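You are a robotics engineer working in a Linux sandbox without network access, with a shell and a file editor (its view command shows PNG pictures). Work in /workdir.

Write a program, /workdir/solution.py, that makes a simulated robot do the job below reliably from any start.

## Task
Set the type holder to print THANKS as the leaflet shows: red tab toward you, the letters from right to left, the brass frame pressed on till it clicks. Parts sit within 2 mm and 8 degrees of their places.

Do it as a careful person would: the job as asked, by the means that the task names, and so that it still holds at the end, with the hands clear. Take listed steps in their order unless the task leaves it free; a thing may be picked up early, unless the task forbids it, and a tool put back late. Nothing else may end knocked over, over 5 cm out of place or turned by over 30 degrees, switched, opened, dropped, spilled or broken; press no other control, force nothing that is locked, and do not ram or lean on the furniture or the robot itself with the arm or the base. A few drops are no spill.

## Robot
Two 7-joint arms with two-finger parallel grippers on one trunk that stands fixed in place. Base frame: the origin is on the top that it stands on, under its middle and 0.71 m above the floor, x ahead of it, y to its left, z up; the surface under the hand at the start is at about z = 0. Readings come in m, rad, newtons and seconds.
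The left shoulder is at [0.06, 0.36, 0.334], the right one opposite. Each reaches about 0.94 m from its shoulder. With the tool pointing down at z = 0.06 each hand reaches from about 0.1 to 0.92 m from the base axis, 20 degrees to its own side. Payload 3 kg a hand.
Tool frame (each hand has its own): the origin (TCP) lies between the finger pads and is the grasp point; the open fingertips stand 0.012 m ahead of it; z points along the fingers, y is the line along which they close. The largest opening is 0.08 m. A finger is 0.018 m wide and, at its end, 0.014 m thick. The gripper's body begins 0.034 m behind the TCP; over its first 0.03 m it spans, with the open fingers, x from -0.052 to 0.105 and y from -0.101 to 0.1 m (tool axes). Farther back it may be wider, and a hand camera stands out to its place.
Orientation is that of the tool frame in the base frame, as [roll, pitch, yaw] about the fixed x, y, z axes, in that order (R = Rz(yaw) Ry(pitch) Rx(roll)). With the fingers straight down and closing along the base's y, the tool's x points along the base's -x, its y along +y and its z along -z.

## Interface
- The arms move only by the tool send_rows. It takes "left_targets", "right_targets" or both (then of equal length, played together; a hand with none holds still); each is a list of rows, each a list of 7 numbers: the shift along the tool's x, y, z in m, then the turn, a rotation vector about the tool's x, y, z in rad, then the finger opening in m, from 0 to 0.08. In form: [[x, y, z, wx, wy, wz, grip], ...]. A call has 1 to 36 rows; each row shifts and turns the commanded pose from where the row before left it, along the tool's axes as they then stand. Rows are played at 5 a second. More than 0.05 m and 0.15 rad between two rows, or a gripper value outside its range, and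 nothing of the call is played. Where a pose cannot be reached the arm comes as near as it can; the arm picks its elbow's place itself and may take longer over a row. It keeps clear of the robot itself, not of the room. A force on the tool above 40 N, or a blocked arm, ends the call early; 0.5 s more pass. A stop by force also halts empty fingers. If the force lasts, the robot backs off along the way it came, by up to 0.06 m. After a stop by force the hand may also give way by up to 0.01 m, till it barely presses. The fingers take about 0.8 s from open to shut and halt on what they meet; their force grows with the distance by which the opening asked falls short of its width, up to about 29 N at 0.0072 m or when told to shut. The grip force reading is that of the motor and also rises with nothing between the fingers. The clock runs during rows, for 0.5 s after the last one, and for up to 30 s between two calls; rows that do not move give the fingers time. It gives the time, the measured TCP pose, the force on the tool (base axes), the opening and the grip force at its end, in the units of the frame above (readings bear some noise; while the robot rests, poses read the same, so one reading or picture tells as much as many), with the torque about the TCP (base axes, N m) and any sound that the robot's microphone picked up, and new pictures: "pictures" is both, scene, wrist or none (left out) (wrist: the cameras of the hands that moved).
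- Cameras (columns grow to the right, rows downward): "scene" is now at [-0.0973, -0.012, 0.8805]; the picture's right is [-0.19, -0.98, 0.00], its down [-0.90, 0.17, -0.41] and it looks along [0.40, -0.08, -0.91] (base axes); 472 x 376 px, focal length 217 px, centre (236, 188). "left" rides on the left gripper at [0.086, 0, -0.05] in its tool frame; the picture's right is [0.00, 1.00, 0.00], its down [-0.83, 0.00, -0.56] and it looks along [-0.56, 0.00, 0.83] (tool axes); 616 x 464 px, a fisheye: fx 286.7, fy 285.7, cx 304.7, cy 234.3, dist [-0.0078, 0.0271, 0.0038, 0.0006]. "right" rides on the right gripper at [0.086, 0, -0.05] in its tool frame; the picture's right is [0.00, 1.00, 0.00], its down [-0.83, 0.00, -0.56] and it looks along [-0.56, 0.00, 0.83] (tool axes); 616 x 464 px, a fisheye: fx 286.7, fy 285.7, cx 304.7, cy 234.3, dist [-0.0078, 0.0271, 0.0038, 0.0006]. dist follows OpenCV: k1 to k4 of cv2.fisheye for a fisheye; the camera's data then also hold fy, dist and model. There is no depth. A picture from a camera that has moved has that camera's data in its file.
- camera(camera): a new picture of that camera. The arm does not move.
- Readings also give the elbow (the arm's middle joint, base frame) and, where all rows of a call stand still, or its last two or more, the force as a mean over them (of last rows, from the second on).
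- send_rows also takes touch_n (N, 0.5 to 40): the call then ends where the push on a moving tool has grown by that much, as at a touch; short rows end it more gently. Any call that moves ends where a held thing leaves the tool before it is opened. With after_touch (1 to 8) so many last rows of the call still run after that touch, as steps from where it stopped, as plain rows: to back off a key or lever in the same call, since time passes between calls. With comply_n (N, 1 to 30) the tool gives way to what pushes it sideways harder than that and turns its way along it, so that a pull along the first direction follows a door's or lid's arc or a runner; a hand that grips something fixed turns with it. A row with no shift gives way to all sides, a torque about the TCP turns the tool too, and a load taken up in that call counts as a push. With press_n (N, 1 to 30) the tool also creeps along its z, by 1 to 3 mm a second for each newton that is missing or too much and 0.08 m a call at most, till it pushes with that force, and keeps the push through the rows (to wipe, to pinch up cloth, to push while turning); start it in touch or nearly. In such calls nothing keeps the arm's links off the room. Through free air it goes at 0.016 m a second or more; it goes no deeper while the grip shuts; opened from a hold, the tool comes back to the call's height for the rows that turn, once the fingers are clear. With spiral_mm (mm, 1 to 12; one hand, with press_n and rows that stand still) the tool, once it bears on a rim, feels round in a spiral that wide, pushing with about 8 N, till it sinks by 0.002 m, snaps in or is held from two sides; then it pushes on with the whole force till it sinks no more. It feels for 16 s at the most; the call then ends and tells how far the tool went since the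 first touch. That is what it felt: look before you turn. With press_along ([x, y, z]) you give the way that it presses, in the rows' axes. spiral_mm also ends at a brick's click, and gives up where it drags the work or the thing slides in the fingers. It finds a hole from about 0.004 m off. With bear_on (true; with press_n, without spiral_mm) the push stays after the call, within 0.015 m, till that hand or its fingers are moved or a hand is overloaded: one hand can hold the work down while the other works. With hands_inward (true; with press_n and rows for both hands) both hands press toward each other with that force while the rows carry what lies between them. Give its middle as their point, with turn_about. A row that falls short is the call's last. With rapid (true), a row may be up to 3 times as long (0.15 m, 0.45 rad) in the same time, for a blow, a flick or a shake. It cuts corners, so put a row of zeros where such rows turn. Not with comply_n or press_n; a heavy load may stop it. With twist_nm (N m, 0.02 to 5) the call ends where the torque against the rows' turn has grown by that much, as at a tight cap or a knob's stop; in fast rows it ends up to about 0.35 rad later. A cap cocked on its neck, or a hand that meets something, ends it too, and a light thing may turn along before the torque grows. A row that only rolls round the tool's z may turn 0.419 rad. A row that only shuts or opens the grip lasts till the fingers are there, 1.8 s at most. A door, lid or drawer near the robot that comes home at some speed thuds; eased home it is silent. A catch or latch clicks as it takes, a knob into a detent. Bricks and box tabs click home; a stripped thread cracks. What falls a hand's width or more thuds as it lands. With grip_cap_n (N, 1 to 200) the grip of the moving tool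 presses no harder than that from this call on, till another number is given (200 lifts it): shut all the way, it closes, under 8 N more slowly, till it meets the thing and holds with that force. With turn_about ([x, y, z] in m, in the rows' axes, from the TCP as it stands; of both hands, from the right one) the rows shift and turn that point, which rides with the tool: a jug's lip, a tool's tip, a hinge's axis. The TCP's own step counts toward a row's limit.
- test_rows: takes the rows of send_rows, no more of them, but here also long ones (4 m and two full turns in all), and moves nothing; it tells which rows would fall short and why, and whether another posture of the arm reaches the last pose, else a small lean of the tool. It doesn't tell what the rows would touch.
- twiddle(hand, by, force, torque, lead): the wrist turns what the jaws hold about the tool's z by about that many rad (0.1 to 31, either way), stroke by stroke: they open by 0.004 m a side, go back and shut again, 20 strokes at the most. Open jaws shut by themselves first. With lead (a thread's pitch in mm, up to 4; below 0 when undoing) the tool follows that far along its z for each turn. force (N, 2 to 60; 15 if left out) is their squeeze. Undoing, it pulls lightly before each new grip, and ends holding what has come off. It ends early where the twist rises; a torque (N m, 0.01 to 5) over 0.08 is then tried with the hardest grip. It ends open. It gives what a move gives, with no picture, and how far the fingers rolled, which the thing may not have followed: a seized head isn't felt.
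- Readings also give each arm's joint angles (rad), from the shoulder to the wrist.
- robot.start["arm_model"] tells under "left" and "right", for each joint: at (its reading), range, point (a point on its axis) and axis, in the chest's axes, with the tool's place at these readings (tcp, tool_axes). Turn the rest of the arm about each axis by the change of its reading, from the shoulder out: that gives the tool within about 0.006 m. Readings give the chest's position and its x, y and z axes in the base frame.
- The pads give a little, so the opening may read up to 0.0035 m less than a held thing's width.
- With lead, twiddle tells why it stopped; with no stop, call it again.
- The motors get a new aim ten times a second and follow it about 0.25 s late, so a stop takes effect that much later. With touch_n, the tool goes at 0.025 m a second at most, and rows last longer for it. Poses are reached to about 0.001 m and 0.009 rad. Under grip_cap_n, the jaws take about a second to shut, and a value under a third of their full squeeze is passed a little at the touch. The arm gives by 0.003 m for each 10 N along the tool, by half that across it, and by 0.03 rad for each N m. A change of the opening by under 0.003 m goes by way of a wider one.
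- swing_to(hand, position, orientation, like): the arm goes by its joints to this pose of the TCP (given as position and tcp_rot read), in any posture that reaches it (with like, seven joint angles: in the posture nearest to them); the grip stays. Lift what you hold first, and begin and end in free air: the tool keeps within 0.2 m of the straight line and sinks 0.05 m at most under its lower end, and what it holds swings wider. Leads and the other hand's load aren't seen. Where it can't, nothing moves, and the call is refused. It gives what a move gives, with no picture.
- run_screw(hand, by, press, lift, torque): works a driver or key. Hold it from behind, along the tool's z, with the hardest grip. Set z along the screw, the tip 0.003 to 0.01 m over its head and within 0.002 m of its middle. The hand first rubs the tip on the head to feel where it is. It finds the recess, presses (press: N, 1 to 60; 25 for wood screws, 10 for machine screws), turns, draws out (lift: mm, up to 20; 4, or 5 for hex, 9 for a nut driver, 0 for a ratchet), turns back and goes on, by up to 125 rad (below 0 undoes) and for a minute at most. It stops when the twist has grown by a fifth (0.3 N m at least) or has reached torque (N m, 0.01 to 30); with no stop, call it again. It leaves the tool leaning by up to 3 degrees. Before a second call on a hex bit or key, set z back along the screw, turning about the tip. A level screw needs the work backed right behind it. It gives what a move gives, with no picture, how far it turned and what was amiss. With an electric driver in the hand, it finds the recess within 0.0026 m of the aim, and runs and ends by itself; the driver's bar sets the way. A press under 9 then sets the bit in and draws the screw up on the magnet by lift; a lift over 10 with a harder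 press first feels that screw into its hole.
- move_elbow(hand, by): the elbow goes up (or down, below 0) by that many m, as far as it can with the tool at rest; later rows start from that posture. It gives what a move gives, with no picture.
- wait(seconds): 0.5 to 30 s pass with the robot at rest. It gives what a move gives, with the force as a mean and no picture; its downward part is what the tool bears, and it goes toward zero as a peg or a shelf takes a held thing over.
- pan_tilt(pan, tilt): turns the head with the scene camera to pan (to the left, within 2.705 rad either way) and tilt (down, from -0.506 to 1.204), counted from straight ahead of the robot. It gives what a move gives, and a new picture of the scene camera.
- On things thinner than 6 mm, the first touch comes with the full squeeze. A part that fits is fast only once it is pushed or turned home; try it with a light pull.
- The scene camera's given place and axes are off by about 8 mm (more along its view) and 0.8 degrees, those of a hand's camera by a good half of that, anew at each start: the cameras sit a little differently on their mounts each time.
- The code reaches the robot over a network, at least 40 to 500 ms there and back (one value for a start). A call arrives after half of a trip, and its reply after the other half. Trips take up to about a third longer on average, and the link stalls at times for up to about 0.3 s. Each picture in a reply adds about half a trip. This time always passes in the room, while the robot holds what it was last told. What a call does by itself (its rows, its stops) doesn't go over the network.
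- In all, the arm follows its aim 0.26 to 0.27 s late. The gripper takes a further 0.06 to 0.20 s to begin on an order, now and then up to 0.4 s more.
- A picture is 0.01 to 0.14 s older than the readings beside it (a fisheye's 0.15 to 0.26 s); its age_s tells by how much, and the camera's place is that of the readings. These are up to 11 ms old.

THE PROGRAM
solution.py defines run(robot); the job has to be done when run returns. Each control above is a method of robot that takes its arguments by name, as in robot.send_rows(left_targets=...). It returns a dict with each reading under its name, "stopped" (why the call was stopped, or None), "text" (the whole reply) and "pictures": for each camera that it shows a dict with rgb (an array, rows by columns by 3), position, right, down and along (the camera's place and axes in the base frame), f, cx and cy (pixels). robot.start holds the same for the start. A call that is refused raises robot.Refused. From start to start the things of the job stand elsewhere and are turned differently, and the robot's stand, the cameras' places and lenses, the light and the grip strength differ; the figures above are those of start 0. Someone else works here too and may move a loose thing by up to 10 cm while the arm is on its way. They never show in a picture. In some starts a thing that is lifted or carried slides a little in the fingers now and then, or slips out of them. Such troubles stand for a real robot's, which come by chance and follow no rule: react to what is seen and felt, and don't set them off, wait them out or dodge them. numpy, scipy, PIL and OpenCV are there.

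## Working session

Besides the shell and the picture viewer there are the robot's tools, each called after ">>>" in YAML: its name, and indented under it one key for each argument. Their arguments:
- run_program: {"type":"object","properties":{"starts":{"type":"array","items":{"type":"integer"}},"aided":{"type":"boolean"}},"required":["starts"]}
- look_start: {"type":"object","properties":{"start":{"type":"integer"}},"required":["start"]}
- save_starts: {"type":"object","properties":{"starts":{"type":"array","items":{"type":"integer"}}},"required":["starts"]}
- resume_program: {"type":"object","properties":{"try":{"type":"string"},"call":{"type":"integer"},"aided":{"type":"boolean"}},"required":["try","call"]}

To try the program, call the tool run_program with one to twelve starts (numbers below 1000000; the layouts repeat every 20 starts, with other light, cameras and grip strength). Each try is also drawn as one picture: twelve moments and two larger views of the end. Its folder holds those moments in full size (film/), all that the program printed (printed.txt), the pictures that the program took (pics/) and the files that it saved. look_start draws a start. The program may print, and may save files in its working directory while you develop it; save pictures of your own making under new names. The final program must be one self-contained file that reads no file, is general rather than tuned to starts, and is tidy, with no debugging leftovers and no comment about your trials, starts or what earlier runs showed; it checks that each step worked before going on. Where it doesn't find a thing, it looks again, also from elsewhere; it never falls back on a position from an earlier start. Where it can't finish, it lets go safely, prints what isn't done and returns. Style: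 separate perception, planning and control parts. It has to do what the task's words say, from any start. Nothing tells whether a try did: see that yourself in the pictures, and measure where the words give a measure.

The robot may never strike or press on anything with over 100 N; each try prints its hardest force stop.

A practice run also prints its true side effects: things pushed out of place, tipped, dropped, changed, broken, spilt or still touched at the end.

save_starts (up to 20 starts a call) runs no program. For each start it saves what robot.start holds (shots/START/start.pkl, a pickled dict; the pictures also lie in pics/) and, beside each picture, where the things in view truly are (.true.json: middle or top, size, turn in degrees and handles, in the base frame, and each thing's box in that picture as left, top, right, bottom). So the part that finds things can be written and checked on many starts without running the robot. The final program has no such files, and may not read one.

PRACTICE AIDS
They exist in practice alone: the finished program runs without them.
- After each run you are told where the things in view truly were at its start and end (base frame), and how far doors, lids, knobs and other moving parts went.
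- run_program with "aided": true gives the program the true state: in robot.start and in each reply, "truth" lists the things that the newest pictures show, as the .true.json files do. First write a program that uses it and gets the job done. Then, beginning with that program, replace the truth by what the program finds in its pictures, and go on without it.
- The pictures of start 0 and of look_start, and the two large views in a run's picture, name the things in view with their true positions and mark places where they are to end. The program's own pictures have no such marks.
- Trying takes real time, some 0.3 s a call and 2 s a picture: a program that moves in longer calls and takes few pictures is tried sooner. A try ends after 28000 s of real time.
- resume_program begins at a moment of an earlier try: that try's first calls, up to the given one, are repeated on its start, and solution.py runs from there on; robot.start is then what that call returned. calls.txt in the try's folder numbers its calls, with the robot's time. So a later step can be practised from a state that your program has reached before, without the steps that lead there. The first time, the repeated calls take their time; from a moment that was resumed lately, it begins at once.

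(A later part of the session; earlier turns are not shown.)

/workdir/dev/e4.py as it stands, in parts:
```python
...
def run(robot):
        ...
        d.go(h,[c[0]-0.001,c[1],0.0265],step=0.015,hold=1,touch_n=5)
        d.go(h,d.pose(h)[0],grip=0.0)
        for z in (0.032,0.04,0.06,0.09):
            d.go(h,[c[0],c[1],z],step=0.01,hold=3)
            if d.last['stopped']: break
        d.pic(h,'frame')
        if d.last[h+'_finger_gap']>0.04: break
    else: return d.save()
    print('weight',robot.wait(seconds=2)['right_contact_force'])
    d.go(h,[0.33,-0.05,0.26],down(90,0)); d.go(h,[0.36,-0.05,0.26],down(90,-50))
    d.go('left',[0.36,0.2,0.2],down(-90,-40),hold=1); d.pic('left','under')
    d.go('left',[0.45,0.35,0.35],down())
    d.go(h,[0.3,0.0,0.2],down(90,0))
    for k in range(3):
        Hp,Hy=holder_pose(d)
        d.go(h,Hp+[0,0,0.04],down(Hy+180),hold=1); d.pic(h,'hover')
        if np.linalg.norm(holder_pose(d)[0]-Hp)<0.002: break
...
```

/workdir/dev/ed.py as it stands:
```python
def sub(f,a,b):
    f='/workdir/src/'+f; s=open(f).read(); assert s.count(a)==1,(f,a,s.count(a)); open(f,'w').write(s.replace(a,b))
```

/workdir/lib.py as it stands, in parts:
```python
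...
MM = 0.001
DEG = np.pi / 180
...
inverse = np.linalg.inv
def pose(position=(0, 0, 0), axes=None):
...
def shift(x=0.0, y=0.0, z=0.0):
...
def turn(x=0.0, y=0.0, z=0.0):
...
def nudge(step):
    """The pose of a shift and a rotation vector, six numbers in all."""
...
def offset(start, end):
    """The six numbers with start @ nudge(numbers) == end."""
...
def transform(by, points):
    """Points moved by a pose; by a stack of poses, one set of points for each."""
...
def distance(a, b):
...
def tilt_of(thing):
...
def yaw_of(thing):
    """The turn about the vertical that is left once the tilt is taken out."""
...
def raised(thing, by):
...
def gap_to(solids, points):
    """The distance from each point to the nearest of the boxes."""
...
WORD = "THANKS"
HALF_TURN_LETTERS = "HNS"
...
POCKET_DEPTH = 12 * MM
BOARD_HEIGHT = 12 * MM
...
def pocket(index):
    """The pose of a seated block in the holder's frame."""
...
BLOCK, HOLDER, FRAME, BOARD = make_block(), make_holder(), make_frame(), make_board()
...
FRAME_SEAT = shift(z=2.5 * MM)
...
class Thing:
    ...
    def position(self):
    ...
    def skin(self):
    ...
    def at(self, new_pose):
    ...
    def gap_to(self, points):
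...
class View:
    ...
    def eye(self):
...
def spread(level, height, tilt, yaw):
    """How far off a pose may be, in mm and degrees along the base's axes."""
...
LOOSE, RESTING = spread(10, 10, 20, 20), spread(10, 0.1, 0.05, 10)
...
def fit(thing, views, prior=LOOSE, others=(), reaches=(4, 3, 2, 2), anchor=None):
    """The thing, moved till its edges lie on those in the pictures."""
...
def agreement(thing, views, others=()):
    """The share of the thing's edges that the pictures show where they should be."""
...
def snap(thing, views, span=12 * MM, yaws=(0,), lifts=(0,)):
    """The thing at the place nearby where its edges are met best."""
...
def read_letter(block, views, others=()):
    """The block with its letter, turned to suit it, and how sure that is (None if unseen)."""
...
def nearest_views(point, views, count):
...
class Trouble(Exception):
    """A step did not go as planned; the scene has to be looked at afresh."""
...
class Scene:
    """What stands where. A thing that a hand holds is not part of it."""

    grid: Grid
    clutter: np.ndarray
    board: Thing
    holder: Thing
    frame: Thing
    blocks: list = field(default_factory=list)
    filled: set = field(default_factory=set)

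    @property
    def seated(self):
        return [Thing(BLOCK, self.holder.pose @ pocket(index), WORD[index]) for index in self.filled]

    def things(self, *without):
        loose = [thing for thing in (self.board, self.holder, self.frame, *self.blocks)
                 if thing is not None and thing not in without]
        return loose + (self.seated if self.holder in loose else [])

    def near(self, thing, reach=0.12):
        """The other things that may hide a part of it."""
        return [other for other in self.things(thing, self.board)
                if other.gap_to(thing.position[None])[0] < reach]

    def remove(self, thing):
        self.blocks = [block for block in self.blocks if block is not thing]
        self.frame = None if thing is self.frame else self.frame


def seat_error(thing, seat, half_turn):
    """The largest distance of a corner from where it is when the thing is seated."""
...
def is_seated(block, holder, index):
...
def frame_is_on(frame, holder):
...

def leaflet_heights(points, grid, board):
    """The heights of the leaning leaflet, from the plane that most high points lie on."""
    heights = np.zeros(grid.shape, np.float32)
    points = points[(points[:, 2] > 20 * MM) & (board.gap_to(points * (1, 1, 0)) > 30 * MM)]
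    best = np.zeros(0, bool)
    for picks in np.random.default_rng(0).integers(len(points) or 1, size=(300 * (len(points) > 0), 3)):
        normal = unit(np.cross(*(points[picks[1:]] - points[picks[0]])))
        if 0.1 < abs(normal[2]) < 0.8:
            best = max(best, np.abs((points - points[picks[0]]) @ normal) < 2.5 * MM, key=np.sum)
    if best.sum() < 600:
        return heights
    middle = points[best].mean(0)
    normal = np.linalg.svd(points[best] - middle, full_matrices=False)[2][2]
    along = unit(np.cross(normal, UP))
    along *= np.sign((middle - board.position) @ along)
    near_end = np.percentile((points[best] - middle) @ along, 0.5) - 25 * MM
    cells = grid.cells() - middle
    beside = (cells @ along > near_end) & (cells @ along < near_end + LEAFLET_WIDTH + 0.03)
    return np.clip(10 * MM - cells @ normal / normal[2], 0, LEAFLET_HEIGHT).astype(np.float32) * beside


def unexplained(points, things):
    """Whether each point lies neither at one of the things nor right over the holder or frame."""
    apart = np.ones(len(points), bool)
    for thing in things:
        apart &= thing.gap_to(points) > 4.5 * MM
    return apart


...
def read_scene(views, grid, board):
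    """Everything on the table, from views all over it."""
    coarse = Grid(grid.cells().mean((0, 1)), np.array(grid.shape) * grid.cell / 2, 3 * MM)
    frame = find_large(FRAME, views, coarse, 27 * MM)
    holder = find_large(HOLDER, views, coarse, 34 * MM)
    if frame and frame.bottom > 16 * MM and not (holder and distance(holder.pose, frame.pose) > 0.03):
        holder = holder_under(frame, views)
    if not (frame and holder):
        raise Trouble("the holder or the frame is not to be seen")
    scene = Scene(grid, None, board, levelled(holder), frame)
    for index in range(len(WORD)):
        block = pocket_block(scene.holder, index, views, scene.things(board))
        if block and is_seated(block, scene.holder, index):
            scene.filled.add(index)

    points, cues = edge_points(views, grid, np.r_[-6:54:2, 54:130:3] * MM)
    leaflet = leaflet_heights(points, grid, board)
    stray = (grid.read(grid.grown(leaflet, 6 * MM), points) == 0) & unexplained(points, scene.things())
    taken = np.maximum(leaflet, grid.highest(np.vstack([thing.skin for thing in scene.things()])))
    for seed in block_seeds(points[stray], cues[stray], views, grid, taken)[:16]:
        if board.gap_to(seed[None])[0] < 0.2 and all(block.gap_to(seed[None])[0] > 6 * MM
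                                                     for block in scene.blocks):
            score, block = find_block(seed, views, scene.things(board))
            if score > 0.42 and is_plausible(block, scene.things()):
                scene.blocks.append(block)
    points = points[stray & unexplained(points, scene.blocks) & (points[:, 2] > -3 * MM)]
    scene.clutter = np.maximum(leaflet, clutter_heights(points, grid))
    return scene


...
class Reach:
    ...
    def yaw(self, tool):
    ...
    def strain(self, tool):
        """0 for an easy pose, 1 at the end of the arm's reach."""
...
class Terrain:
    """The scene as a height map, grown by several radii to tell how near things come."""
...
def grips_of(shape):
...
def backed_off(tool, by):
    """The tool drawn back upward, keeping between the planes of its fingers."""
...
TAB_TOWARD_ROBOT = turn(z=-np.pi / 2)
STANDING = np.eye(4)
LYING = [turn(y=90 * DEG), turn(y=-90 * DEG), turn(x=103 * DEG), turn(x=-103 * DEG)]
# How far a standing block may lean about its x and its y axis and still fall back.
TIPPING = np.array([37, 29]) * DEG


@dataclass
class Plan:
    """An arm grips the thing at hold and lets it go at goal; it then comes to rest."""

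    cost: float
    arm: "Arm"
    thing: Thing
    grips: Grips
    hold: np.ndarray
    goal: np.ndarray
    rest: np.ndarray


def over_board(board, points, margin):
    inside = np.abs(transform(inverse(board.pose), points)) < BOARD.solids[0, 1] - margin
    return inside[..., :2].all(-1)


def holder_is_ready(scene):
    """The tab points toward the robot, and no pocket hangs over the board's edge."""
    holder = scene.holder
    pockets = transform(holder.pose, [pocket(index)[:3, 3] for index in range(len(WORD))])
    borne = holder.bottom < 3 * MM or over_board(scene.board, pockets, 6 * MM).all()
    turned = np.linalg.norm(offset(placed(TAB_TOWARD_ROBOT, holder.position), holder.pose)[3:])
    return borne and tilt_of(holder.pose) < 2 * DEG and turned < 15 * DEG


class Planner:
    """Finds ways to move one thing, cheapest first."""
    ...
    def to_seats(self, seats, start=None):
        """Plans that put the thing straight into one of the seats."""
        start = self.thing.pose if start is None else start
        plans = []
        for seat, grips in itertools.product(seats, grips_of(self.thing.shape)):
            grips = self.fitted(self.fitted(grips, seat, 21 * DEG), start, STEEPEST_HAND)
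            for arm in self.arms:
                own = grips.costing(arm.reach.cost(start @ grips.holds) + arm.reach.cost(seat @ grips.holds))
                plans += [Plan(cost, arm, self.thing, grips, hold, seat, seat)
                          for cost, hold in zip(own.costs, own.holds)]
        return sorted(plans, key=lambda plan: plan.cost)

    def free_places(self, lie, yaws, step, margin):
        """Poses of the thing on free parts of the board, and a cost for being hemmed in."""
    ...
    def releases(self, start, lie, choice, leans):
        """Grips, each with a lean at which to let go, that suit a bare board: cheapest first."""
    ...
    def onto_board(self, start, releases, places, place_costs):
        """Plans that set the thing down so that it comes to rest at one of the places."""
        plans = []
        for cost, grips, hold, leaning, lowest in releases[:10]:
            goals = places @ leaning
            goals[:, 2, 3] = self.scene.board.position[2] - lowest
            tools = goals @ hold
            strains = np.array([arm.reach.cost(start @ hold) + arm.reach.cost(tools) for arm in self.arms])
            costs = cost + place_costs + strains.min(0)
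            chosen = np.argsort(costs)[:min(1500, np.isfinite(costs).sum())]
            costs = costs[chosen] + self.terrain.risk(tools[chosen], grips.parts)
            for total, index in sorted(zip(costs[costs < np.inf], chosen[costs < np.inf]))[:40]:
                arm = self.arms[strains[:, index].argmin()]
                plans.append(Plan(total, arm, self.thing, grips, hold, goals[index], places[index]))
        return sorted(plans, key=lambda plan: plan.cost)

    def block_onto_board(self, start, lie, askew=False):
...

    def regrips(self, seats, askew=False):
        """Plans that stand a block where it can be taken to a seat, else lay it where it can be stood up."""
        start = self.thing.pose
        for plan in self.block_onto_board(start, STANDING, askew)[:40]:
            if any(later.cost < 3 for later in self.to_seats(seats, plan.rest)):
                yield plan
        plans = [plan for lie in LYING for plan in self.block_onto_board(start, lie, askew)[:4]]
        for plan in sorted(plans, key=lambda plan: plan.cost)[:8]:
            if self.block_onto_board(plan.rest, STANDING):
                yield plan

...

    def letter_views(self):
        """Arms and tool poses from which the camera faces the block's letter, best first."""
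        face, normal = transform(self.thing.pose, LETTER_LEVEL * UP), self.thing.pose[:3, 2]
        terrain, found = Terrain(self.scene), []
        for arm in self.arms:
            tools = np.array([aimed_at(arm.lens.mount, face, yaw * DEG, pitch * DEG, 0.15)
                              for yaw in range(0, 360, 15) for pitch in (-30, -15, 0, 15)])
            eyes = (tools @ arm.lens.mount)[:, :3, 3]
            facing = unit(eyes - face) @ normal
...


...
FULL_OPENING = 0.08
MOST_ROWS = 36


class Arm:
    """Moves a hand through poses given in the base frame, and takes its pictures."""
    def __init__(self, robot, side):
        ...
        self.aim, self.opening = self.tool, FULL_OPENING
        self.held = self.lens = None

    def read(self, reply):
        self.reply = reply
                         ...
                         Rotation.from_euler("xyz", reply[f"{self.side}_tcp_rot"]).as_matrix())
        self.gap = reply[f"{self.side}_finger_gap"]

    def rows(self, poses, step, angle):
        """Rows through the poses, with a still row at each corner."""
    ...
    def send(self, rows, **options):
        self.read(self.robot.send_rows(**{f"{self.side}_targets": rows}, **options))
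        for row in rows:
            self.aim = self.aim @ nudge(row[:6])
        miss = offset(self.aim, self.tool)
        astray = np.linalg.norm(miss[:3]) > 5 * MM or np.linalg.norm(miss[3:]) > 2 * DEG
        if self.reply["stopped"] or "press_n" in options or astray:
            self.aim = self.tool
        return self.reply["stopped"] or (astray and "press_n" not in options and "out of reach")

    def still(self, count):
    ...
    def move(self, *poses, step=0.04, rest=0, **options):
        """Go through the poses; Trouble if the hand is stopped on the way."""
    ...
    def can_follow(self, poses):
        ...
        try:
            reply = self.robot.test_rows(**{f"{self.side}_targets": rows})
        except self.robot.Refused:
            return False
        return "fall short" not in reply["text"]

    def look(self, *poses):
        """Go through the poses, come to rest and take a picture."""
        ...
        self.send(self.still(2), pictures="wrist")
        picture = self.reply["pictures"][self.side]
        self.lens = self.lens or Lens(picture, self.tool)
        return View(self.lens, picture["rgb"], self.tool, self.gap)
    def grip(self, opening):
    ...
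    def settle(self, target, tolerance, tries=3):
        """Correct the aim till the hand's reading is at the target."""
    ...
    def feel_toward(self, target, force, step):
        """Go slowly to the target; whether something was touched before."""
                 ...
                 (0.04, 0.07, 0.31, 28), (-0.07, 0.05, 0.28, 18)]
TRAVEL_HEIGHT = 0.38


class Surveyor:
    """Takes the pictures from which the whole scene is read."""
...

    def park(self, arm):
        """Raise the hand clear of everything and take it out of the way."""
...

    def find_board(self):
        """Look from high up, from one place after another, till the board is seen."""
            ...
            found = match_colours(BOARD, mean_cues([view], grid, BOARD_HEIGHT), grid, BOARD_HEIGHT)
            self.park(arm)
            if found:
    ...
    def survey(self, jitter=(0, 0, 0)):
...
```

```bash
cd /workdir/dev && python - <<'E'
from ed import sub
j='j_planning.py'
s=open('/workdir/src/'+j).read()
a=s.index('    def regrips(self'); b=s.index('    def letter_views')
s=s[:a]+'''    def leads_on(self, plan, seats):
        """From where the plan leaves the block, there is a safe way one stage further."""
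        if plan.is_final:
            return True
        standing = tilt_of(plan.rest) < DEG
        later = self.to_seats(seats, plan.rest) if standing else self.block_onto_board(plan.rest, STANDING)
        return bool(later) and later[0].cost < SAFE_COST

    def block_plans(self, seats, direct):
        """Into a seat, else stood up, else laid in the open; plans with little room come last."""
        start, risky = self.thing.pose, []
        if direct:
            risky = self.to_seats(seats)
            yield from (plan for plan in risky if plan.cost < SAFE_COST)
        for askew, lies in itertools.product((False, True), ([STANDING], LYING)):
            plans = by_cost(plan for lie in lies
                            for plan in self.block_onto_board(start, lie, askew)[:40 // len(lies) ** 2])
            yield from (plan for plan in plans if plan.cost < SAFE_COST and self.leads_on(plan, seats))
            risky += plans
        yield from (plan for plan in by_cost(risky) if plan.cost >= SAFE_COST and self.leads_on(plan, seats))

    def shift_plans(self, least=0.0):
        """Plans that set the holder or the frame level on the board, near where it is."""
        start, shape = self.thing.pose, self.thing.shape
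        yaws = [yaw_of(TAB_TOWARD_ROBOT)] if shape is HOLDER else np.arange(0, 360, 30) * DEG
        places, costs = self.free_places(STANDING, yaws, 6 * MM, -6 * MM)
        way = np.linalg.norm(places[:, :2, 3] - start[:2, 3], axis=1)
        costs += np.where(way < least, np.inf, way / (30 * MM))
        return self.onto_board(start, self.releases(start, STANDING, grips_of(shape), [0]), places, costs)

'''+s[b:]
open('/workdir/src/'+j,'w').write(s)
sub(j,'''    rest: np.ndarray

''','''    rest: np.ndarray
    is_final: bool = False


def by_cost(plans):
    return sorted(plans, key=lambda plan: plan.cost)

''')
sub(j,'''grips, hold, seat, seat)
                          for cost, hold in zip(own.costs, own.holds)]
        return sorted(plans, key=lambda plan: plan.cost)''','''grips, hold, seat, seat, True)
                          for cost, hold in zip(own.costs, own.holds)]
        return by_cost(plans)''')
sub(j,'''goals[index], places[index]))
        return sorted(plans, key=lambda plan: plan.cost)''','''goals[index], places[index]))
        return by_cost(plans)''')
sub(j,'''TIPPING = np.array([37, 29]) * DEG
''','''TIPPING = np.array([37, 29]) * DEG
SAFE_COST = 2.6
''')
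sub(j,'''def holder_is_ready(scene):''','''def seats_for(holder, thing):
    """The poses in which a block or the frame is in its place; any pocket for an unread block."""
    if thing.shape is FRAME:
        seat, half_turn = holder.pose @ FRAME_SEAT, True
    else:
        letter = thing.letter or HALF_TURN_LETTERS[0]
        seat, half_turn = holder.pose @ pocket(WORD.index(letter)), letter in HALF_TURN_LETTERS
    return [seat] + [seat @ turn(z=np.pi)] * half_turn


def holder_is_ready(scene):''')

h='h_scene.py'
sub(h,'''def leaflet_heights(''','''def stood_level(block, views, others):
    """A block that is seen nearly upright, set level on the table or the board if that fits."""
    floor = BOARD_HEIGHT * (block.position[2] > POCKET_DEPTH + BOARD_HEIGHT / 2)
    level = block.at(pose([*block.position[:2], floor + POCKET_DEPTH]) @ turn(z=yaw_of(block.pose)))
    if tilt_of(block.pose) > 10 * DEG or distance(level.pose, block.pose) > 3 * MM:
        return block
    views = nearest_views(block.position, views, 6)
    level = fit(level, views, RESTING, others, (3, 2, 2))
    return level if agreement(level, views, others) > 0.8 * agreement(block, views, others) else block


def leaflet_heights(''')
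sub(h,'scene.blocks.append(block)','scene.blocks.append(stood_level(block, views, scene.things(board)))')
sub(h,'"""Whether each point lies neither at one of the things nor right over the holder or frame."""','"""Whether each point lies apart from all of the things."""')
sub(h,'''    def remove(self, thing):
        self.blocks = [block for block in self.blocks if block is not thing]
        self.frame = None if thing is self.frame else self.frame
''','''    def replace(self, old, new):
        self.blocks = [new if block is old else block for block in self.blocks]
        self.holder, self.frame = (new if thing is old else thing for thing in (self.holder, self.frame))
''')
sub(h,'''    """What stands where. A thing that a hand holds is not part of it."""''','''    """What stands where. A thing that a hand holds is listed where it was taken from."""''')
sub(h,'''        loose = [thing for thing in (self.board, self.holder, self.frame, *self.blocks)
                 if thing is not None and thing not in without]''','''        loose = [thing for thing in (self.board, self.holder, self.frame, *self.blocks) if thing not in without]''')
sub(h,'''    def near(self, thing, reach=0.12):
        """The other things that may hide a part of it."""
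        return [other for other in self.things(thing, self.board)
                if other.gap_to(thing.position[None])[0] < reach]''','''    def near(self, thing, *without):
        """The other things that may hide a part of it."""
        return [other for other in self.things(thing, self.board, *without)
                if other.gap_to(thing.position[None])[0] < 0.12]''')

k='k_control.py'
sub(k,'''        miss = offset(self.aim, self.tool)
        astray = np.linalg.norm(miss[:3]) > 5 * MM or np.linalg.norm(miss[3:]) > 2 * DEG
        if self.reply["stopped"] or "press_n" in options or astray:
            self.aim = self.tool
        return self.reply["stopped"] or (astray and "press_n" not in options and "out of reach")
''','''        stopped = self.reply["stopped"] or ("out of reach" in self.reply["text"] and "out of reach")
        if stopped or "press_n" in options:
            self.aim = self.tool
        return stopped
''')
sub(k,'''        picture = self.reply["pictures"][self.side]
''','''        if distance(self.aim, self.tool) > 2.5 * MM:
            self.aim = self.tool
        picture = self.reply["pictures"][self.side]
''')
sub(k,'self.held = self.lens = None','self.lens = self.home = None')
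sub(k,'''        self.gap = reply[f"{self.side}_finger_gap"]
''','''        self.gap = reply[f"{self.side}_finger_gap"]
        self.joints = np.array(reply[f"{self.side}_joint angles"])
''')
s=open('/workdir/src/'+k).read().rstrip()+'''

    def press(self, force, **options):
        """Push straight down with this force; whether a click was heard."""
        self.send(self.still(4), press_n=force, press_along=(-self.aim[2, :3]).tolist(), **options)
        return any(sound in str(self.reply.get("heard")) for sound in ("snap", "click"))

    def park(self):
        """Raise the hand clear of everything and take it out of the way, in its usual posture."""
        parking = self.reach.parking()
        if distance(self.tool, parking) > 0.02:
            self.send(self.rows([raised(self.aim, max(TRAVEL_HEIGHT - self.aim[2, 3], 0))], 0.04, 0.13))
            self.opening = FULL_OPENING
            for first in (True, False):
                if self.send(self.rows([parking], 0.04, 0.13)[:MOST_ROWS]) or not first:
                    break
        self.home = self.joints if self.home is None else self.home
        if distance(self.tool, parking) > 0.02 or np.abs(self.joints - self.home).max() > 0.5:
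            angles = Rotation.from_matrix(parking[:3, :3]).as_euler("xyz")
            self.read(self.robot.swing_to(hand=self.side, position=parking[:3, 3].tolist(),
                                          orientation=angles.tolist(), like=self.home.tolist()))
            self.aim = self.tool


'''
s=s.replace('''            for first in (True, False):
                if self.send(self.rows([parking], 0.04, 0.13)[:MOST_ROWS]) or not first:
                    break
''','''            self.send(self.rows([parking], 0.045, 0.145)[:MOST_ROWS])
''').replace('MOST_ROWS = 36\n','MOST_ROWS = 36\nTRAVEL_HEIGHT = 0.38\n')
open('/workdir/src/'+k,'w').write(s)

m='m_survey.py'
s=open('/workdir/src/'+m).read()
a=s.index('    def park(self, arm)'); b=s.index('    def find_board')
s=(s[:a]+s[b:]).replace('self.park(arm)','arm.park()').replace('TRAVEL_HEIGHT = 0.38\n','')
open('/workdir/src/'+m,'w').write(s)
E
cd ../src; cat > hh_tracking.py <<'E'
# =============================================================================
# Perception: following a known thing in a single close view
# =============================================================================
NEARLY_RESTING = spread(4, 0.25, 2, 6)
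LEAST_SCORE = {BLOCK: 0.35, HOLDER: 0.55, FRAME: 0.45}


def score_of(thing, view, others):
    return (block_score if thing.shape is BLOCK else agreement)(thing, [view], others)


def find_again(thing, view, others, span=5 * MM, yaws=(0,)):
    """The thing as the view shows it near where it should be; Trouble if it is not there."""
    prior = RESTING if tilt_of(thing.pose) < DEG else NEARLY_RESTING
    guesses = [thing, snap(thing, [view], span, yaws)]
    found = [fit(guess, [view], prior, others, (5, 4, 3, 2, 2)) for guess in guesses]
    scores = [score_of(each, view, others) for each in found]
    if max(scores) < LEAST_SCORE[thing.shape]:
        raise Trouble(f"the {thing.shape.name} is not where it was")
    return found[int(scores[1] > scores[0] + 0.05)]


def find_held(held, view):
    """How a thing lies between the fingers, given and returned in the tool's frame."""
    tool_axes = block_diag(*[view.tool[:3, :3].T] * 2)
    play = np.r_[np.array([2, 0.4, 0.7]) * MM, np.array([0.3, 5, 0.3]) * DEG]
    slides = itertools.product((0, -3, 3), (0, 3), (0, -8, 8))
    found = []
    for x, z, angle in slides:
        guess = held.at(view.tool @ shift(x * MM, 0, z * MM) @ turn(y=angle * DEG) @ held.pose)
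        guess = fit(guess, [view], tool_axes / play[:, None], reaches=(6, 4, 3, 2))
        slide = np.abs(offset(view.tool @ held.pose, guess.pose) / (MM, MM, MM, DEG, DEG, DEG))
        found.append((agreement(guess, [view]) - 0.01 * slide[:3].sum() - 0.003 * slide[3:].sum(), guess))
    score, best = max(found, key=lambda pair: pair[0])
    if score < 0.3:
        raise Trouble(f"the {held.shape.name} is not seen between the fingers")
    return best.at(inverse(view.tool) @ best.pose)


E
cat > l_handling.py <<'E'
# =============================================================================
# Control: picking up and putting down
# =============================================================================
HOVER = 45 * MM
SQUEEZE = 9 * MM
TOUCH_FORCE = 5


class Mover:
    """Carries out one plan, looking before and after each part of it."""

    def __init__(self, scene, terrain, plan):
        self.scene, self.terrain, self.plan = scene, terrain, plan
        self.arm, self.thing, self.grips = plan.arm, plan.thing, plan.grips
        self.held = self.taken_at = None

    def route(self, end):
        return self.terrain.route(self.arm.reach, self.arm.aim, end, self.grips.opening, self.held)

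    def tool_for(self, thing_pose):
        return thing_pose @ inverse(self.held.pose)

    def can_reach(self, tool):
        hover = backed_off(tool, HOVER)
        return self.arm.can_follow([*self.route(hover), tool, raised(tool, HOVER)])

    def check_grip(self):
        if not self.grips.width - 3.5 * MM < self.arm.gap < self.grips.opening - 4 * MM:
            raise Trouble(f"the {self.thing.shape.name} is not held as it should be")

    def pick_up(self):
        """Take the thing; False if it stands a little elsewhere and needs a new plan."""
        arm, thing, hold = self.arm, self.thing, self.plan.hold
        arm.opening = self.grips.opening
        view = arm.look(*self.route(backed_off(thing.pose @ hold, HOVER)))
        seen = find_again(thing, view, self.scene.near(thing))
        if seat_error(seen, thing.pose, False) > 4 * MM:
            self.scene.replace(thing, seen)
            return False
        target = seen.pose @ hold
        arm.move(backed_off(target, 28 * MM))
        arm.settle(backed_off(target, 28 * MM), 1.2 * MM)
        if arm.feel_toward(arm.aim @ inverse(arm.tool) @ target, TOUCH_FORCE, 5 * MM):
            raise Trouble(f"the fingers met something beside the {thing.shape.name}")
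        arm.settle(target, MM, 2)
        arm.grip(self.grips.width - SQUEEZE)
        self.taken_at = arm.tool
        self.held = seen.at(inverse(hold @ nudge(offset(target, arm.tool) * (1, 0, 1, 0, 1, 0))))
        self.check_grip()
        arm.move(raised(arm.aim, HOVER), step=0.015)
        self.check_grip()
        return True

    def let_go(self):
        """Open the fingers and draw back."""
        self.arm.grip(self.grips.opening)
        self.held = None
        self.arm.move(backed_off(self.arm.aim, HOVER), step=0.02)

    def lower_onto(self, tool):
        """Bring the held thing down till it touches, and let it go."""
        self.arm.move(raised(tool, 8 * MM), step=0.02)
        self.arm.feel_toward(raised(tool, -5 * MM), 2.5, MM)
        self.let_go()

    def set_down(self):
        """Put the thing on the board and see where it comes to rest."""
        tool = self.tool_for(self.plan.goal)
        self.arm.move(*self.route(raised(tool, HOVER)))
        self.check_grip()
        self.lower_onto(tool)
        view, expected = self.arm.look(), self.thing.at(self.plan.rest)
        others = self.scene.near(expected, self.thing)
        seen = find_again(expected, view, others, 12 * MM, range(-18, 19, 6))
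        if seen.shape is BLOCK and not seen.letter:
            seen, _ = read_letter(seen, [view], others)
        self.scene.replace(self.thing, seen)

    def put_back(self):
        """After trouble: leave what is still held where it came from, and clear the hand."""
        arm = self.arm
        if self.held and arm.gap > self.grips.width - 3.5 * MM:
            if distance(arm.tool, self.taken_at) > 5 * MM:
                arm.move(raised(arm.aim, 30 * MM))
                arm.move(*self.route(raised(self.taken_at, HOVER)))
            self.lower_onto(self.taken_at)
        elif self.held:
            self.let_go()

    def aim_at_seat(self, seat, outlook):
        """From the outlook, see the holder and the held thing together; the tool's pose for the seat."""
        scene = self.scene
        view = self.arm.look(*self.route(outlook @ self.tool_for(scene.holder.pose @ seat)))
        self.check_grip()
        self.held = find_held(self.held, view)
        others = [self.held.at(view.tool @ self.held.pose), *scene.seated, *scene.near(scene.holder, self.thing)]
        scene.holder = find_again(scene.holder, view, others, yaws=(-3, 0, 3))
        return self.tool_for(scene.holder.pose @ seat)

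    def press_in(self, tool, free_height, force):
        """Line up just above the seat and press down; whether a click was heard."""
        arm, above = self.arm, raised(tool, free_height)
        arm.move(raised(tool, arm.aim[2, 3] - tool[2, 3]), above, step=0.02)
        arm.settle(above, 0.4 * MM, 4)
        return arm.press(force, spiral_mm=3)

    def insert_block(self):
        arm, scene, index = self.arm, self.scene, WORD.index(self.thing.letter)
        seat = inverse(scene.holder.pose) @ self.plan.goal
        for _ in range(3):
            tool = self.aim_at_seat(seat, shift(z=36 * MM))
            self.press_in(tool, POCKET_DEPTH + 3 * MM, 10)
            if arm.tool[2, 3] - tool[2, 3] < 3 * MM:
                break
            arm.move(raised(arm.aim, 25 * MM), step=0.01)
        else:
            raise Trouble(f"the {WORD[index]} does not go into its pocket")
        self.let_go()
        view = arm.look()
        others = scene.near(scene.holder, self.thing) + scene.seated
        placed_block = self.thing.at(scene.holder.pose @ seat)
        scene.holder = find_again(scene.holder, view, [placed_block, *others], yaws=(-3, 0, 3))
        block = pocket_block(scene.holder, index, [view], others)
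        if not (block and is_seated(block, scene.holder, index)):
            raise Trouble(f"the {WORD[index]} does not sit in its pocket")
        scene.blocks.remove(self.thing)
        scene.filled.add(index)

    def press_frame_on(self):
        arm, scene = self.arm, self.scene
        seat = inverse(scene.holder.pose) @ self.plan.goal
        sides = [shift(*side * scene.holder.pose[:2, 1], 42 * MM) for side in (-75 * MM, 75 * MM)]
        outlook = min(sides, key=lambda side: arm.reach.strain(side @ self.tool_for(self.plan.goal)))
        for _ in range(3):
            tool = self.aim_at_seat(seat, outlook)
            clicked = self.press_in(tool, 18 * MM, 14)
            if not clicked and arm.tool[2, 3] - tool[2, 3] < 8 * MM:
                clicked = arm.press(25)
            if clicked or arm.tool[2, 3] - tool[2, 3] < MM:
                break
            arm.move(raised(tool, 42 * MM), step=0.01)
        else:
            raise Trouble("the frame does not click on")
        self.let_go()
        scene.frame = self.thing.at(scene.holder.pose @ seat)

    def carry_out(self):
        if not self.pick_up():
            return
        if not self.plan.is_final:
            self.set_down()
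        elif self.thing.shape is BLOCK:
            self.insert_block()
        else:
            self.press_frame_on()


E
cat > n_job.py <<'E'
# =============================================================================
# The job: step by step
# =============================================================================
MOST_SURVEYS, MOST_STEPS, MOST_REACH_TESTS = 9, 30, 30


def kind_of(arm, tool):
    """The same for poses that are much alike."""
    return arm.side, *np.round(np.r_[3 * tool[:3, :2].ravel(), tool[:3, 3] / 0.05])


class Job:
    def __init__(self, robot):
        self.robot = robot
        self.arms = [Arm(robot, side) for side in ("right", "left")]
        self.surveyor = Surveyor(self.arms)
        self.scene = self.mover = None
        self.looked_at = []

    def make_way_for(self, arm):
        for other in self.arms:
            if other is not arm:
                other.park()

    def carry_out(self, planner, plans):
        """Carry out the first of the plans that its arm can reach; whether there was one."""
        reachable = {}
        for plan in plans:
            mover = Mover(self.scene, planner.terrain, plan)
            for tool in (plan.thing.pose @ plan.hold, plan.goal @ plan.hold):
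                kind = kind_of(plan.arm, tool)
                if kind not in reachable and len(reachable) < MOST_REACH_TESTS:
                    self.make_way_for(plan.arm)
                    reachable[kind] = mover.can_reach(tool)
                if not reachable.get(kind):
                    break
            else:
                self.make_way_for(plan.arm)
                self.mover = mover
                mover.carry_out()
                return True
        return False

    def advance(self, thing):
        """Take the thing one stage nearer to its place; whether a way was found."""
        planner = Planner(self.scene, self.arms, thing)
        if thing.shape is HOLDER:
            return self.carry_out(planner, planner.shift_plans())
        seats = seats_for(self.scene.holder, thing)
        if thing.shape is FRAME:
            return self.carry_out(planner, planner.to_seats(seats))
        return self.carry_out(planner, planner.block_plans(seats, direct=bool(thing.letter)))

    def clear_around(self, things):
        """Set aside the nearest part of the stamp that lies close to one of the things."""
        scene = self.scene
        gaps = {other: min(other.gap_to(thing.skin[::20]).min() for thing in things)
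                for other in (*self.word_blocks(), scene.frame) if other not in things}
        for other in sorted((other for other in gaps if gaps[other] < 0.05), key=gaps.get):
            planner = Planner(scene, self.arms, other)
            plans = (planner.shift_plans(0.05) if other.shape is FRAME
                     else planner.block_plans(seats_for(scene.holder, other), direct=False))
            if self.carry_out(planner, plans):
                return True
        return False

    def missing_letters(self):
        return [letter for index, letter in enumerate(WORD) if index not in self.scene.filled]

    def word_blocks(self):
        """The loose blocks that are needed; the unread ones too if all of them must be."""
        missing = self.missing_letters()
        read = [block for block in self.scene.blocks if block.letter in missing]
        unread = [block for block in self.scene.blocks if not block.letter]
        return read + (unread if len(unread) <= len(missing) - len(read) else [])

    def read_next_letter(self):
        """Look closely at a block whose letter is unknown; whether there was one left to look at."""
        scene = self.scene
        for block in scene.blocks:
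            if block.letter or any(np.linalg.norm(block.position - place) < 5 * MM for place in self.looked_at):
                continue
            self.looked_at.append(block.position)
            planner = Planner(scene, self.arms, block)
            for arm, tool in planner.letter_views()[:3]:
                self.make_way_for(arm)
                route = Terrain(scene).route(arm.reach, arm.aim, tool, FULL_OPENING)
                if arm.can_follow(route):
                    arm.opening = FULL_OPENING
                    view, others = arm.look(*route), scene.near(block)
                    scene.replace(block, read_letter(find_again(block, view, others), [view], others)[0])
                    return True
        return False

    def step(self):
        """One move of the job, in its order: the holder, the letters, the frame."""
        scene, missing = self.scene, self.missing_letters()
        if not holder_is_ready(scene):
            things = [scene.holder]
        elif missing:
            things = [block for block in scene.blocks if block.letter == missing[0]]
            if not things and self.read_next_letter():
                return
            things = things or [block for block in self.word_blocks() if not block.letter]
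        else:
            things = [scene.frame]
        if not things:
            raise Trouble(f"the {missing[0]} is not to be seen")
        if not (any(map(self.advance, things)) or self.clear_around(things) or self.clear_around([scene.holder])):
            raise Trouble(f"there is no way to take the {things[0].shape.name}")

    def is_done(self):
        return not self.missing_letters() and frame_is_on(self.scene.frame, self.scene.holder)

    def work(self, jitter):
        self.scene = self.surveyor.survey(jitter)
        for _ in range(MOST_STEPS):
            if self.is_done():
                return
            self.step()
        raise Trouble("the job is making no headway")

    def clear_hands(self):
        try:
            if self.mover:
                self.mover.put_back()
        except Trouble:
            self.mover.let_go()
        self.mover = None
        for arm in self.arms:
            arm.park()

    def run(self):
        jitters = np.random.default_rng(0).uniform(-1, 1, (MOST_SURVEYS, 3)) * (0.03, 0.03, 0.01)
        for jitter in jitters:
            try:
                self.work(jitter * (self.scene is not None))
                self.clear_hands()
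                print(f"Done: the holder is set for {WORD} and the frame is on.")
                return
            except (Trouble, self.robot.Refused) as trouble:
                print(f"Looking again: {trouble}")
                self.clear_hands()
        missing = self.missing_letters() if self.scene else WORD
        print(f"Not done: letters not set: {' '.join(missing) or 'none'}; the frame is not on.")


def run(robot):
    Job(robot).run()
E
cd ..; cat > dev/hook_log.py <<'E'


# ---------------- dev hooks ----------------
import pickle, time as _time
_LOG=open('log.txt','w'); _T=[0.0]; _TR={}; _N=[0]; _V=[0]
def L(*a): print(f'[{_N[0]} {_T[0]:.0f}s]',*a,file=_LOG,flush=True)
def _mm(v): return np.round(np.asarray(v)*1e3,1).tolist()
def _d6(a,b): o=offset(a,b); return f'{_mm(o[:3])} {np.round(o[3:]/DEG,1).tolist()}'
class _Counting:
    def __init__(s,r): s._r=r; s.start=r.start; s.Refused=r.Refused
    def __getattr__(s,n):
        f=getattr(s._r,n)
        def g(**k):
            _N[0]+=1; r=f(**k)
            if n=='test_rows':
                if 'fall short' in r['text']: L('  test:',r['text'][:170])
                return r
            _T[0]=r.get('time_s',_T[0])
            for t in r.get('truth') or []: _TR[t['name']]=t
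            extra=[l for l in r['text'].split('\n') if l.startswith(('stopped','heard','the right tool','the left tool')) or 'out of reach' in l]
            if extra or n!='send_rows': L('  >>',n,' | '.join(e[:125] for e in extra),'F',[r[h+'_contact_force'] for h in ('left','right') if h+'_targets' in k])
            return r
        return g
def _pv(v): return (v.rgb.astype('u1'),v.tool,v.gap,dict(vars(v.lens)))
def _pt(t): return (t.shape.name,t.pose,t.letter)
def _dump(kind,view,**k):
    _V[0]+=1; pickle.dump(dict(view=_pv(view),**k),open(f'v{_V[0]:03d}_{kind}.pkl','wb')); return _V[0]
def _truth(t):
    c=transform(t.pose,{BLOCK:[0,0,.002],HOLDER:[0,0,-.011],FRAME:[0,0,-.007]}[t.shape])
    o=[x for x in _TR.values() if t.shape.name in x['name']]
    if not o: return ''
    x=min(o,key=lambda x:np.linalg.norm(c-x['centre'])); return f"truth {x['name'][:8]} {_mm(c-x['centre'])} tilt {x.get('tilt')}"
_rs=read_scene; _S=[0]
def read_scene(views,grid,board):
    ls=list(dict.fromkeys(v.lens for v in views)); _S[0]+=1
    pickle.dump(dict(views=[(ls.index(v.lens),v.rgb.astype('u1'),v.tool,v.gap) for v in views],lens=[vars(l) for l in ls],board=board.pose,truth=dict(_TR)),open('sv.pkl' if _S[0]==1 else f'sv{_S[0]}.pkl','wb'))
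    sc=_rs(views,grid,board)
    L('SCENE filled',sc.filled,'holder',_mm(sc.holder.position),round(yaw_of(sc.holder.pose)/DEG,1),'frame',_mm(sc.frame.position),[(b.letter,np.round(b.position*1e3).astype(int).tolist(),round(tilt_of(b.pose)/DEG)) for b in sc.blocks])
    return sc
_fa=find_again
def find_again(thing,view,others,*a,**k):
    n=_dump('again',view,thing=_pt(thing),others=[_pt(o) for o in others],a=a,k=k)
    try: r=_fa(thing,view,others,*a,**k)
    except Trouble: L(f'  v{n} again',thing.shape.name,'FAILED',_truth(thing)); raise
    L(f'  v{n} again',thing.shape.name,'%.2f'%score_of(r,view,others),_d6(thing.pose,r.pose),_truth(r)); return r
_fh=find_held
def find_held(held,view):
    n=_dump('held',view,thing=_pt(held))
    r=_fh(held,view); w=r.at(view.tool@r.pose)
    L(f'  v{n} held','%.2f'%agreement(w,[view]),_d6(np.eye(4),r.pose@inverse(held.pose)),'gap %.1f'%(view.gap*1e3),_truth(w)); return r
_co=Mover.carry_out
def _carry(s):
    p=s.plan; t=p.thing.pose@p.hold; g=p.goal@p.hold; pit=lambda t: np.degrees(np.arcsin(t[2,0]))
    L(f"PLAN {p.thing.shape.name} {p.thing.letter} tilt{tilt_of(p.thing.pose)/DEG:.0f} {p.arm.side} c{p.cost:.1f} w{p.grips.width*1e3:.0f}/{p.grips.opening*1e3:.0f} y{p.arm.reach.yaw(t)/DEG:.0f}p{pit(t):.0f}>y{p.arm.reach.yaw(g)/DEG:.0f}p{pit(g):.0f}",'SEAT' if p.is_final else f"lean{np.linalg.norm(offset(p.rest,p.goal)[3:])/DEG:.0f} rest{tilt_of(p.rest)/DEG:.0f} at {_mm(p.rest[:2,3])}")
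    _co(s)
Mover.carry_out=_carry
_pi=Mover.press_in
def _press(s,tool,*a):
    r=_pi(s,tool,*a); L('  pressed',_mm(s.arm.tool[:3,3]-tool[:3,3]),r); return r
Mover.press_in=_press
_pb=pocket_block
def pocket_block(holder,index,views,others):
    r=_pb(holder,index,views,others)
    if len(views)==1: L('  pocket',index,r and (r.letter,round(seat_error(r,holder.pose@pocket(index),True)*1e3,1)))
    return r
_ti=Trouble.__init__
def _tinit(s,*a): _ti(s,*a); L('TROUBLE',*a)
Trouble.__init__=_tinit
_run=run
def run(robot):
    t0=_time.time(); _run(_Counting(robot)); L('END real %.0f s'%(_time.time()-t0))
E
cat > mk.sh <<'E'
#!/bin/bash
cd /workdir && ./build.sh && cat lib.py dev/hook_log.py > solution.py && python -c "import solution" && rm -f log.txt
E
chmod +x mk.sh; ./mk.sh; LC_ALL=C ls src; grep -n "^# [A-Z]" lib.py | head -30
```

```text
a_geometry.py
b_models.py
c_views.py
d_fitting.py
e_search.py
f_stereo.py
g_blocks.py
h_scene.py
hh_tracking.py
i_reach.py
j_planning.py
k_control.py
l_handling.py
m_survey.py
n_job.py
20:# Geometry
131:# Models of the things
136:# Centre lines of the mirrored letters as seen from above, as x, y, x, y ... in mm.
321:# Perception: pictures
498:# Perception: fitting a model's edges to pictures
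621:# Perception: searching for things
623:# Level regions (x, y in mm) of each large thing: the cue that they should show, its weight,
773:# Perception: heights from several views
821:# Perception: letter blocks
931:# Perception: the whole scene
1109:# Perception: following a known thing in a single close view
1148:# Planning: where an arm can go
1210:# Planning: room for the hand
1285:# Planning: grips
1368:# Planning: moving a thing
1373:# How far a standing block may lean about its x and its y axis and still fall back.
1550:# Control: one arm
1661:# Control: picking up and putting down
1818:# The job: looking round
1820:# Camera places for a survey: ahead of and outward from the board's middle, height, and pitch.
1889:# The job: step by step
```

>>> run_program:
  starts: [0]
  aided: true

```text
start 0: the program ran to its end; ended at 679 s after 371 calls; force stops 0; side effects: none; picture: runs/016_start0/film.png
truly, at the start (base frame, m): type holder middle [0.23, -0.052, 0.023], turned -86.0 degrees; letter t block middle [0.467, 0.093, 0.014], turned 44.0 degrees; letter h block middle [0.222, -0.178, 0.026], turned -130.0 degrees; letter a block middle [0.457, -0.025, 0.014], turned -88.0 degrees; letter n block middle [0.468, -0.08, 0.014], turned -73.0 degrees; letter k block middle [0.298, 0.109, 0.01], turned 99.0 degrees; letter s block middle [0.46, -0.132, 0.014], turned 100.0 degrees; brass frame middle [0.159, -0.057, 0.02], turned -86.0 degrees; stamp leaflet middle [0.637, 0.089, 0.133], turned -90.0 degrees; flask lid middle [0.717, -0.188, 0.147], turned -90.0 degrees; phone stand middle [0.402, -0.273, 0.037], turned -114.0 degrees; olive gel pen cap middle [0.4, 0.114, 0.004], turned 81.0 degrees; vacuum flask middle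 [0.717, -0.188, 0.073], turned -90.0 degrees; letter l block middle [0.38, -0.072, 0.026], turned -86.0 degrees; letter e block middle [0.313, -0.017, 0.026], turned -86.0 degrees; frosted gel pen cap middle [0.319, 0.137, 0.004], turned -102.0 degrees
truly, at the end (base frame, m): type holder middle [0.23, -0.049, 0.023], turned -85.0 degrees; letter t block middle [0.239, -0.108, 0.036], turned -85.0 degrees; letter h block middle [0.238, -0.084, 0.036], turned -85.0 degrees; letter a block middle [0.235, -0.061, 0.036], turned -85.0 degrees; letter n block middle [0.233, -0.037, 0.036], turned 95.0 degrees; letter k block middle [0.232, -0.014, 0.036], turned -86.0 degrees; letter s block middle [0.23, 0.009, 0.036], turned 95.0 degrees; brass frame middle [0.235, -0.049, 0.03], turned -85.0 degrees; pen holder middle [0.427, 0.526, 0.051], turned -83.0 degrees; aqua click pen middle [0.35, 0.456, 0.005], turned -104.0 degrees; black brush pen middle [0.323, 0.434, 0.005], turned -98.0 degrees; black double marker middle [0.317, 0.422, 0.005], turned -99.0 degrees; thick black marker middle [0.282, 0.453, 0.008], turned -97.0 degrees; grey rollerball pen middle [0.284, 0.515, 0.005], turned -92.0 degrees; peach gel pen middle [0.296, 0.415, 0.005], turned -99.0 degrees; olive gel pen middle [0.283, 0.479, 0.004], turned -94.0 degrees
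Looking again: the block is not where it was
Looking again: the left hand was stopped: stopped in row 1 (left hand): the held thing left the tool; the commanded pose is now the measured one
Looking again: the holder is not where it was
Done: the holder is set for THANKS and the frame is on.
```

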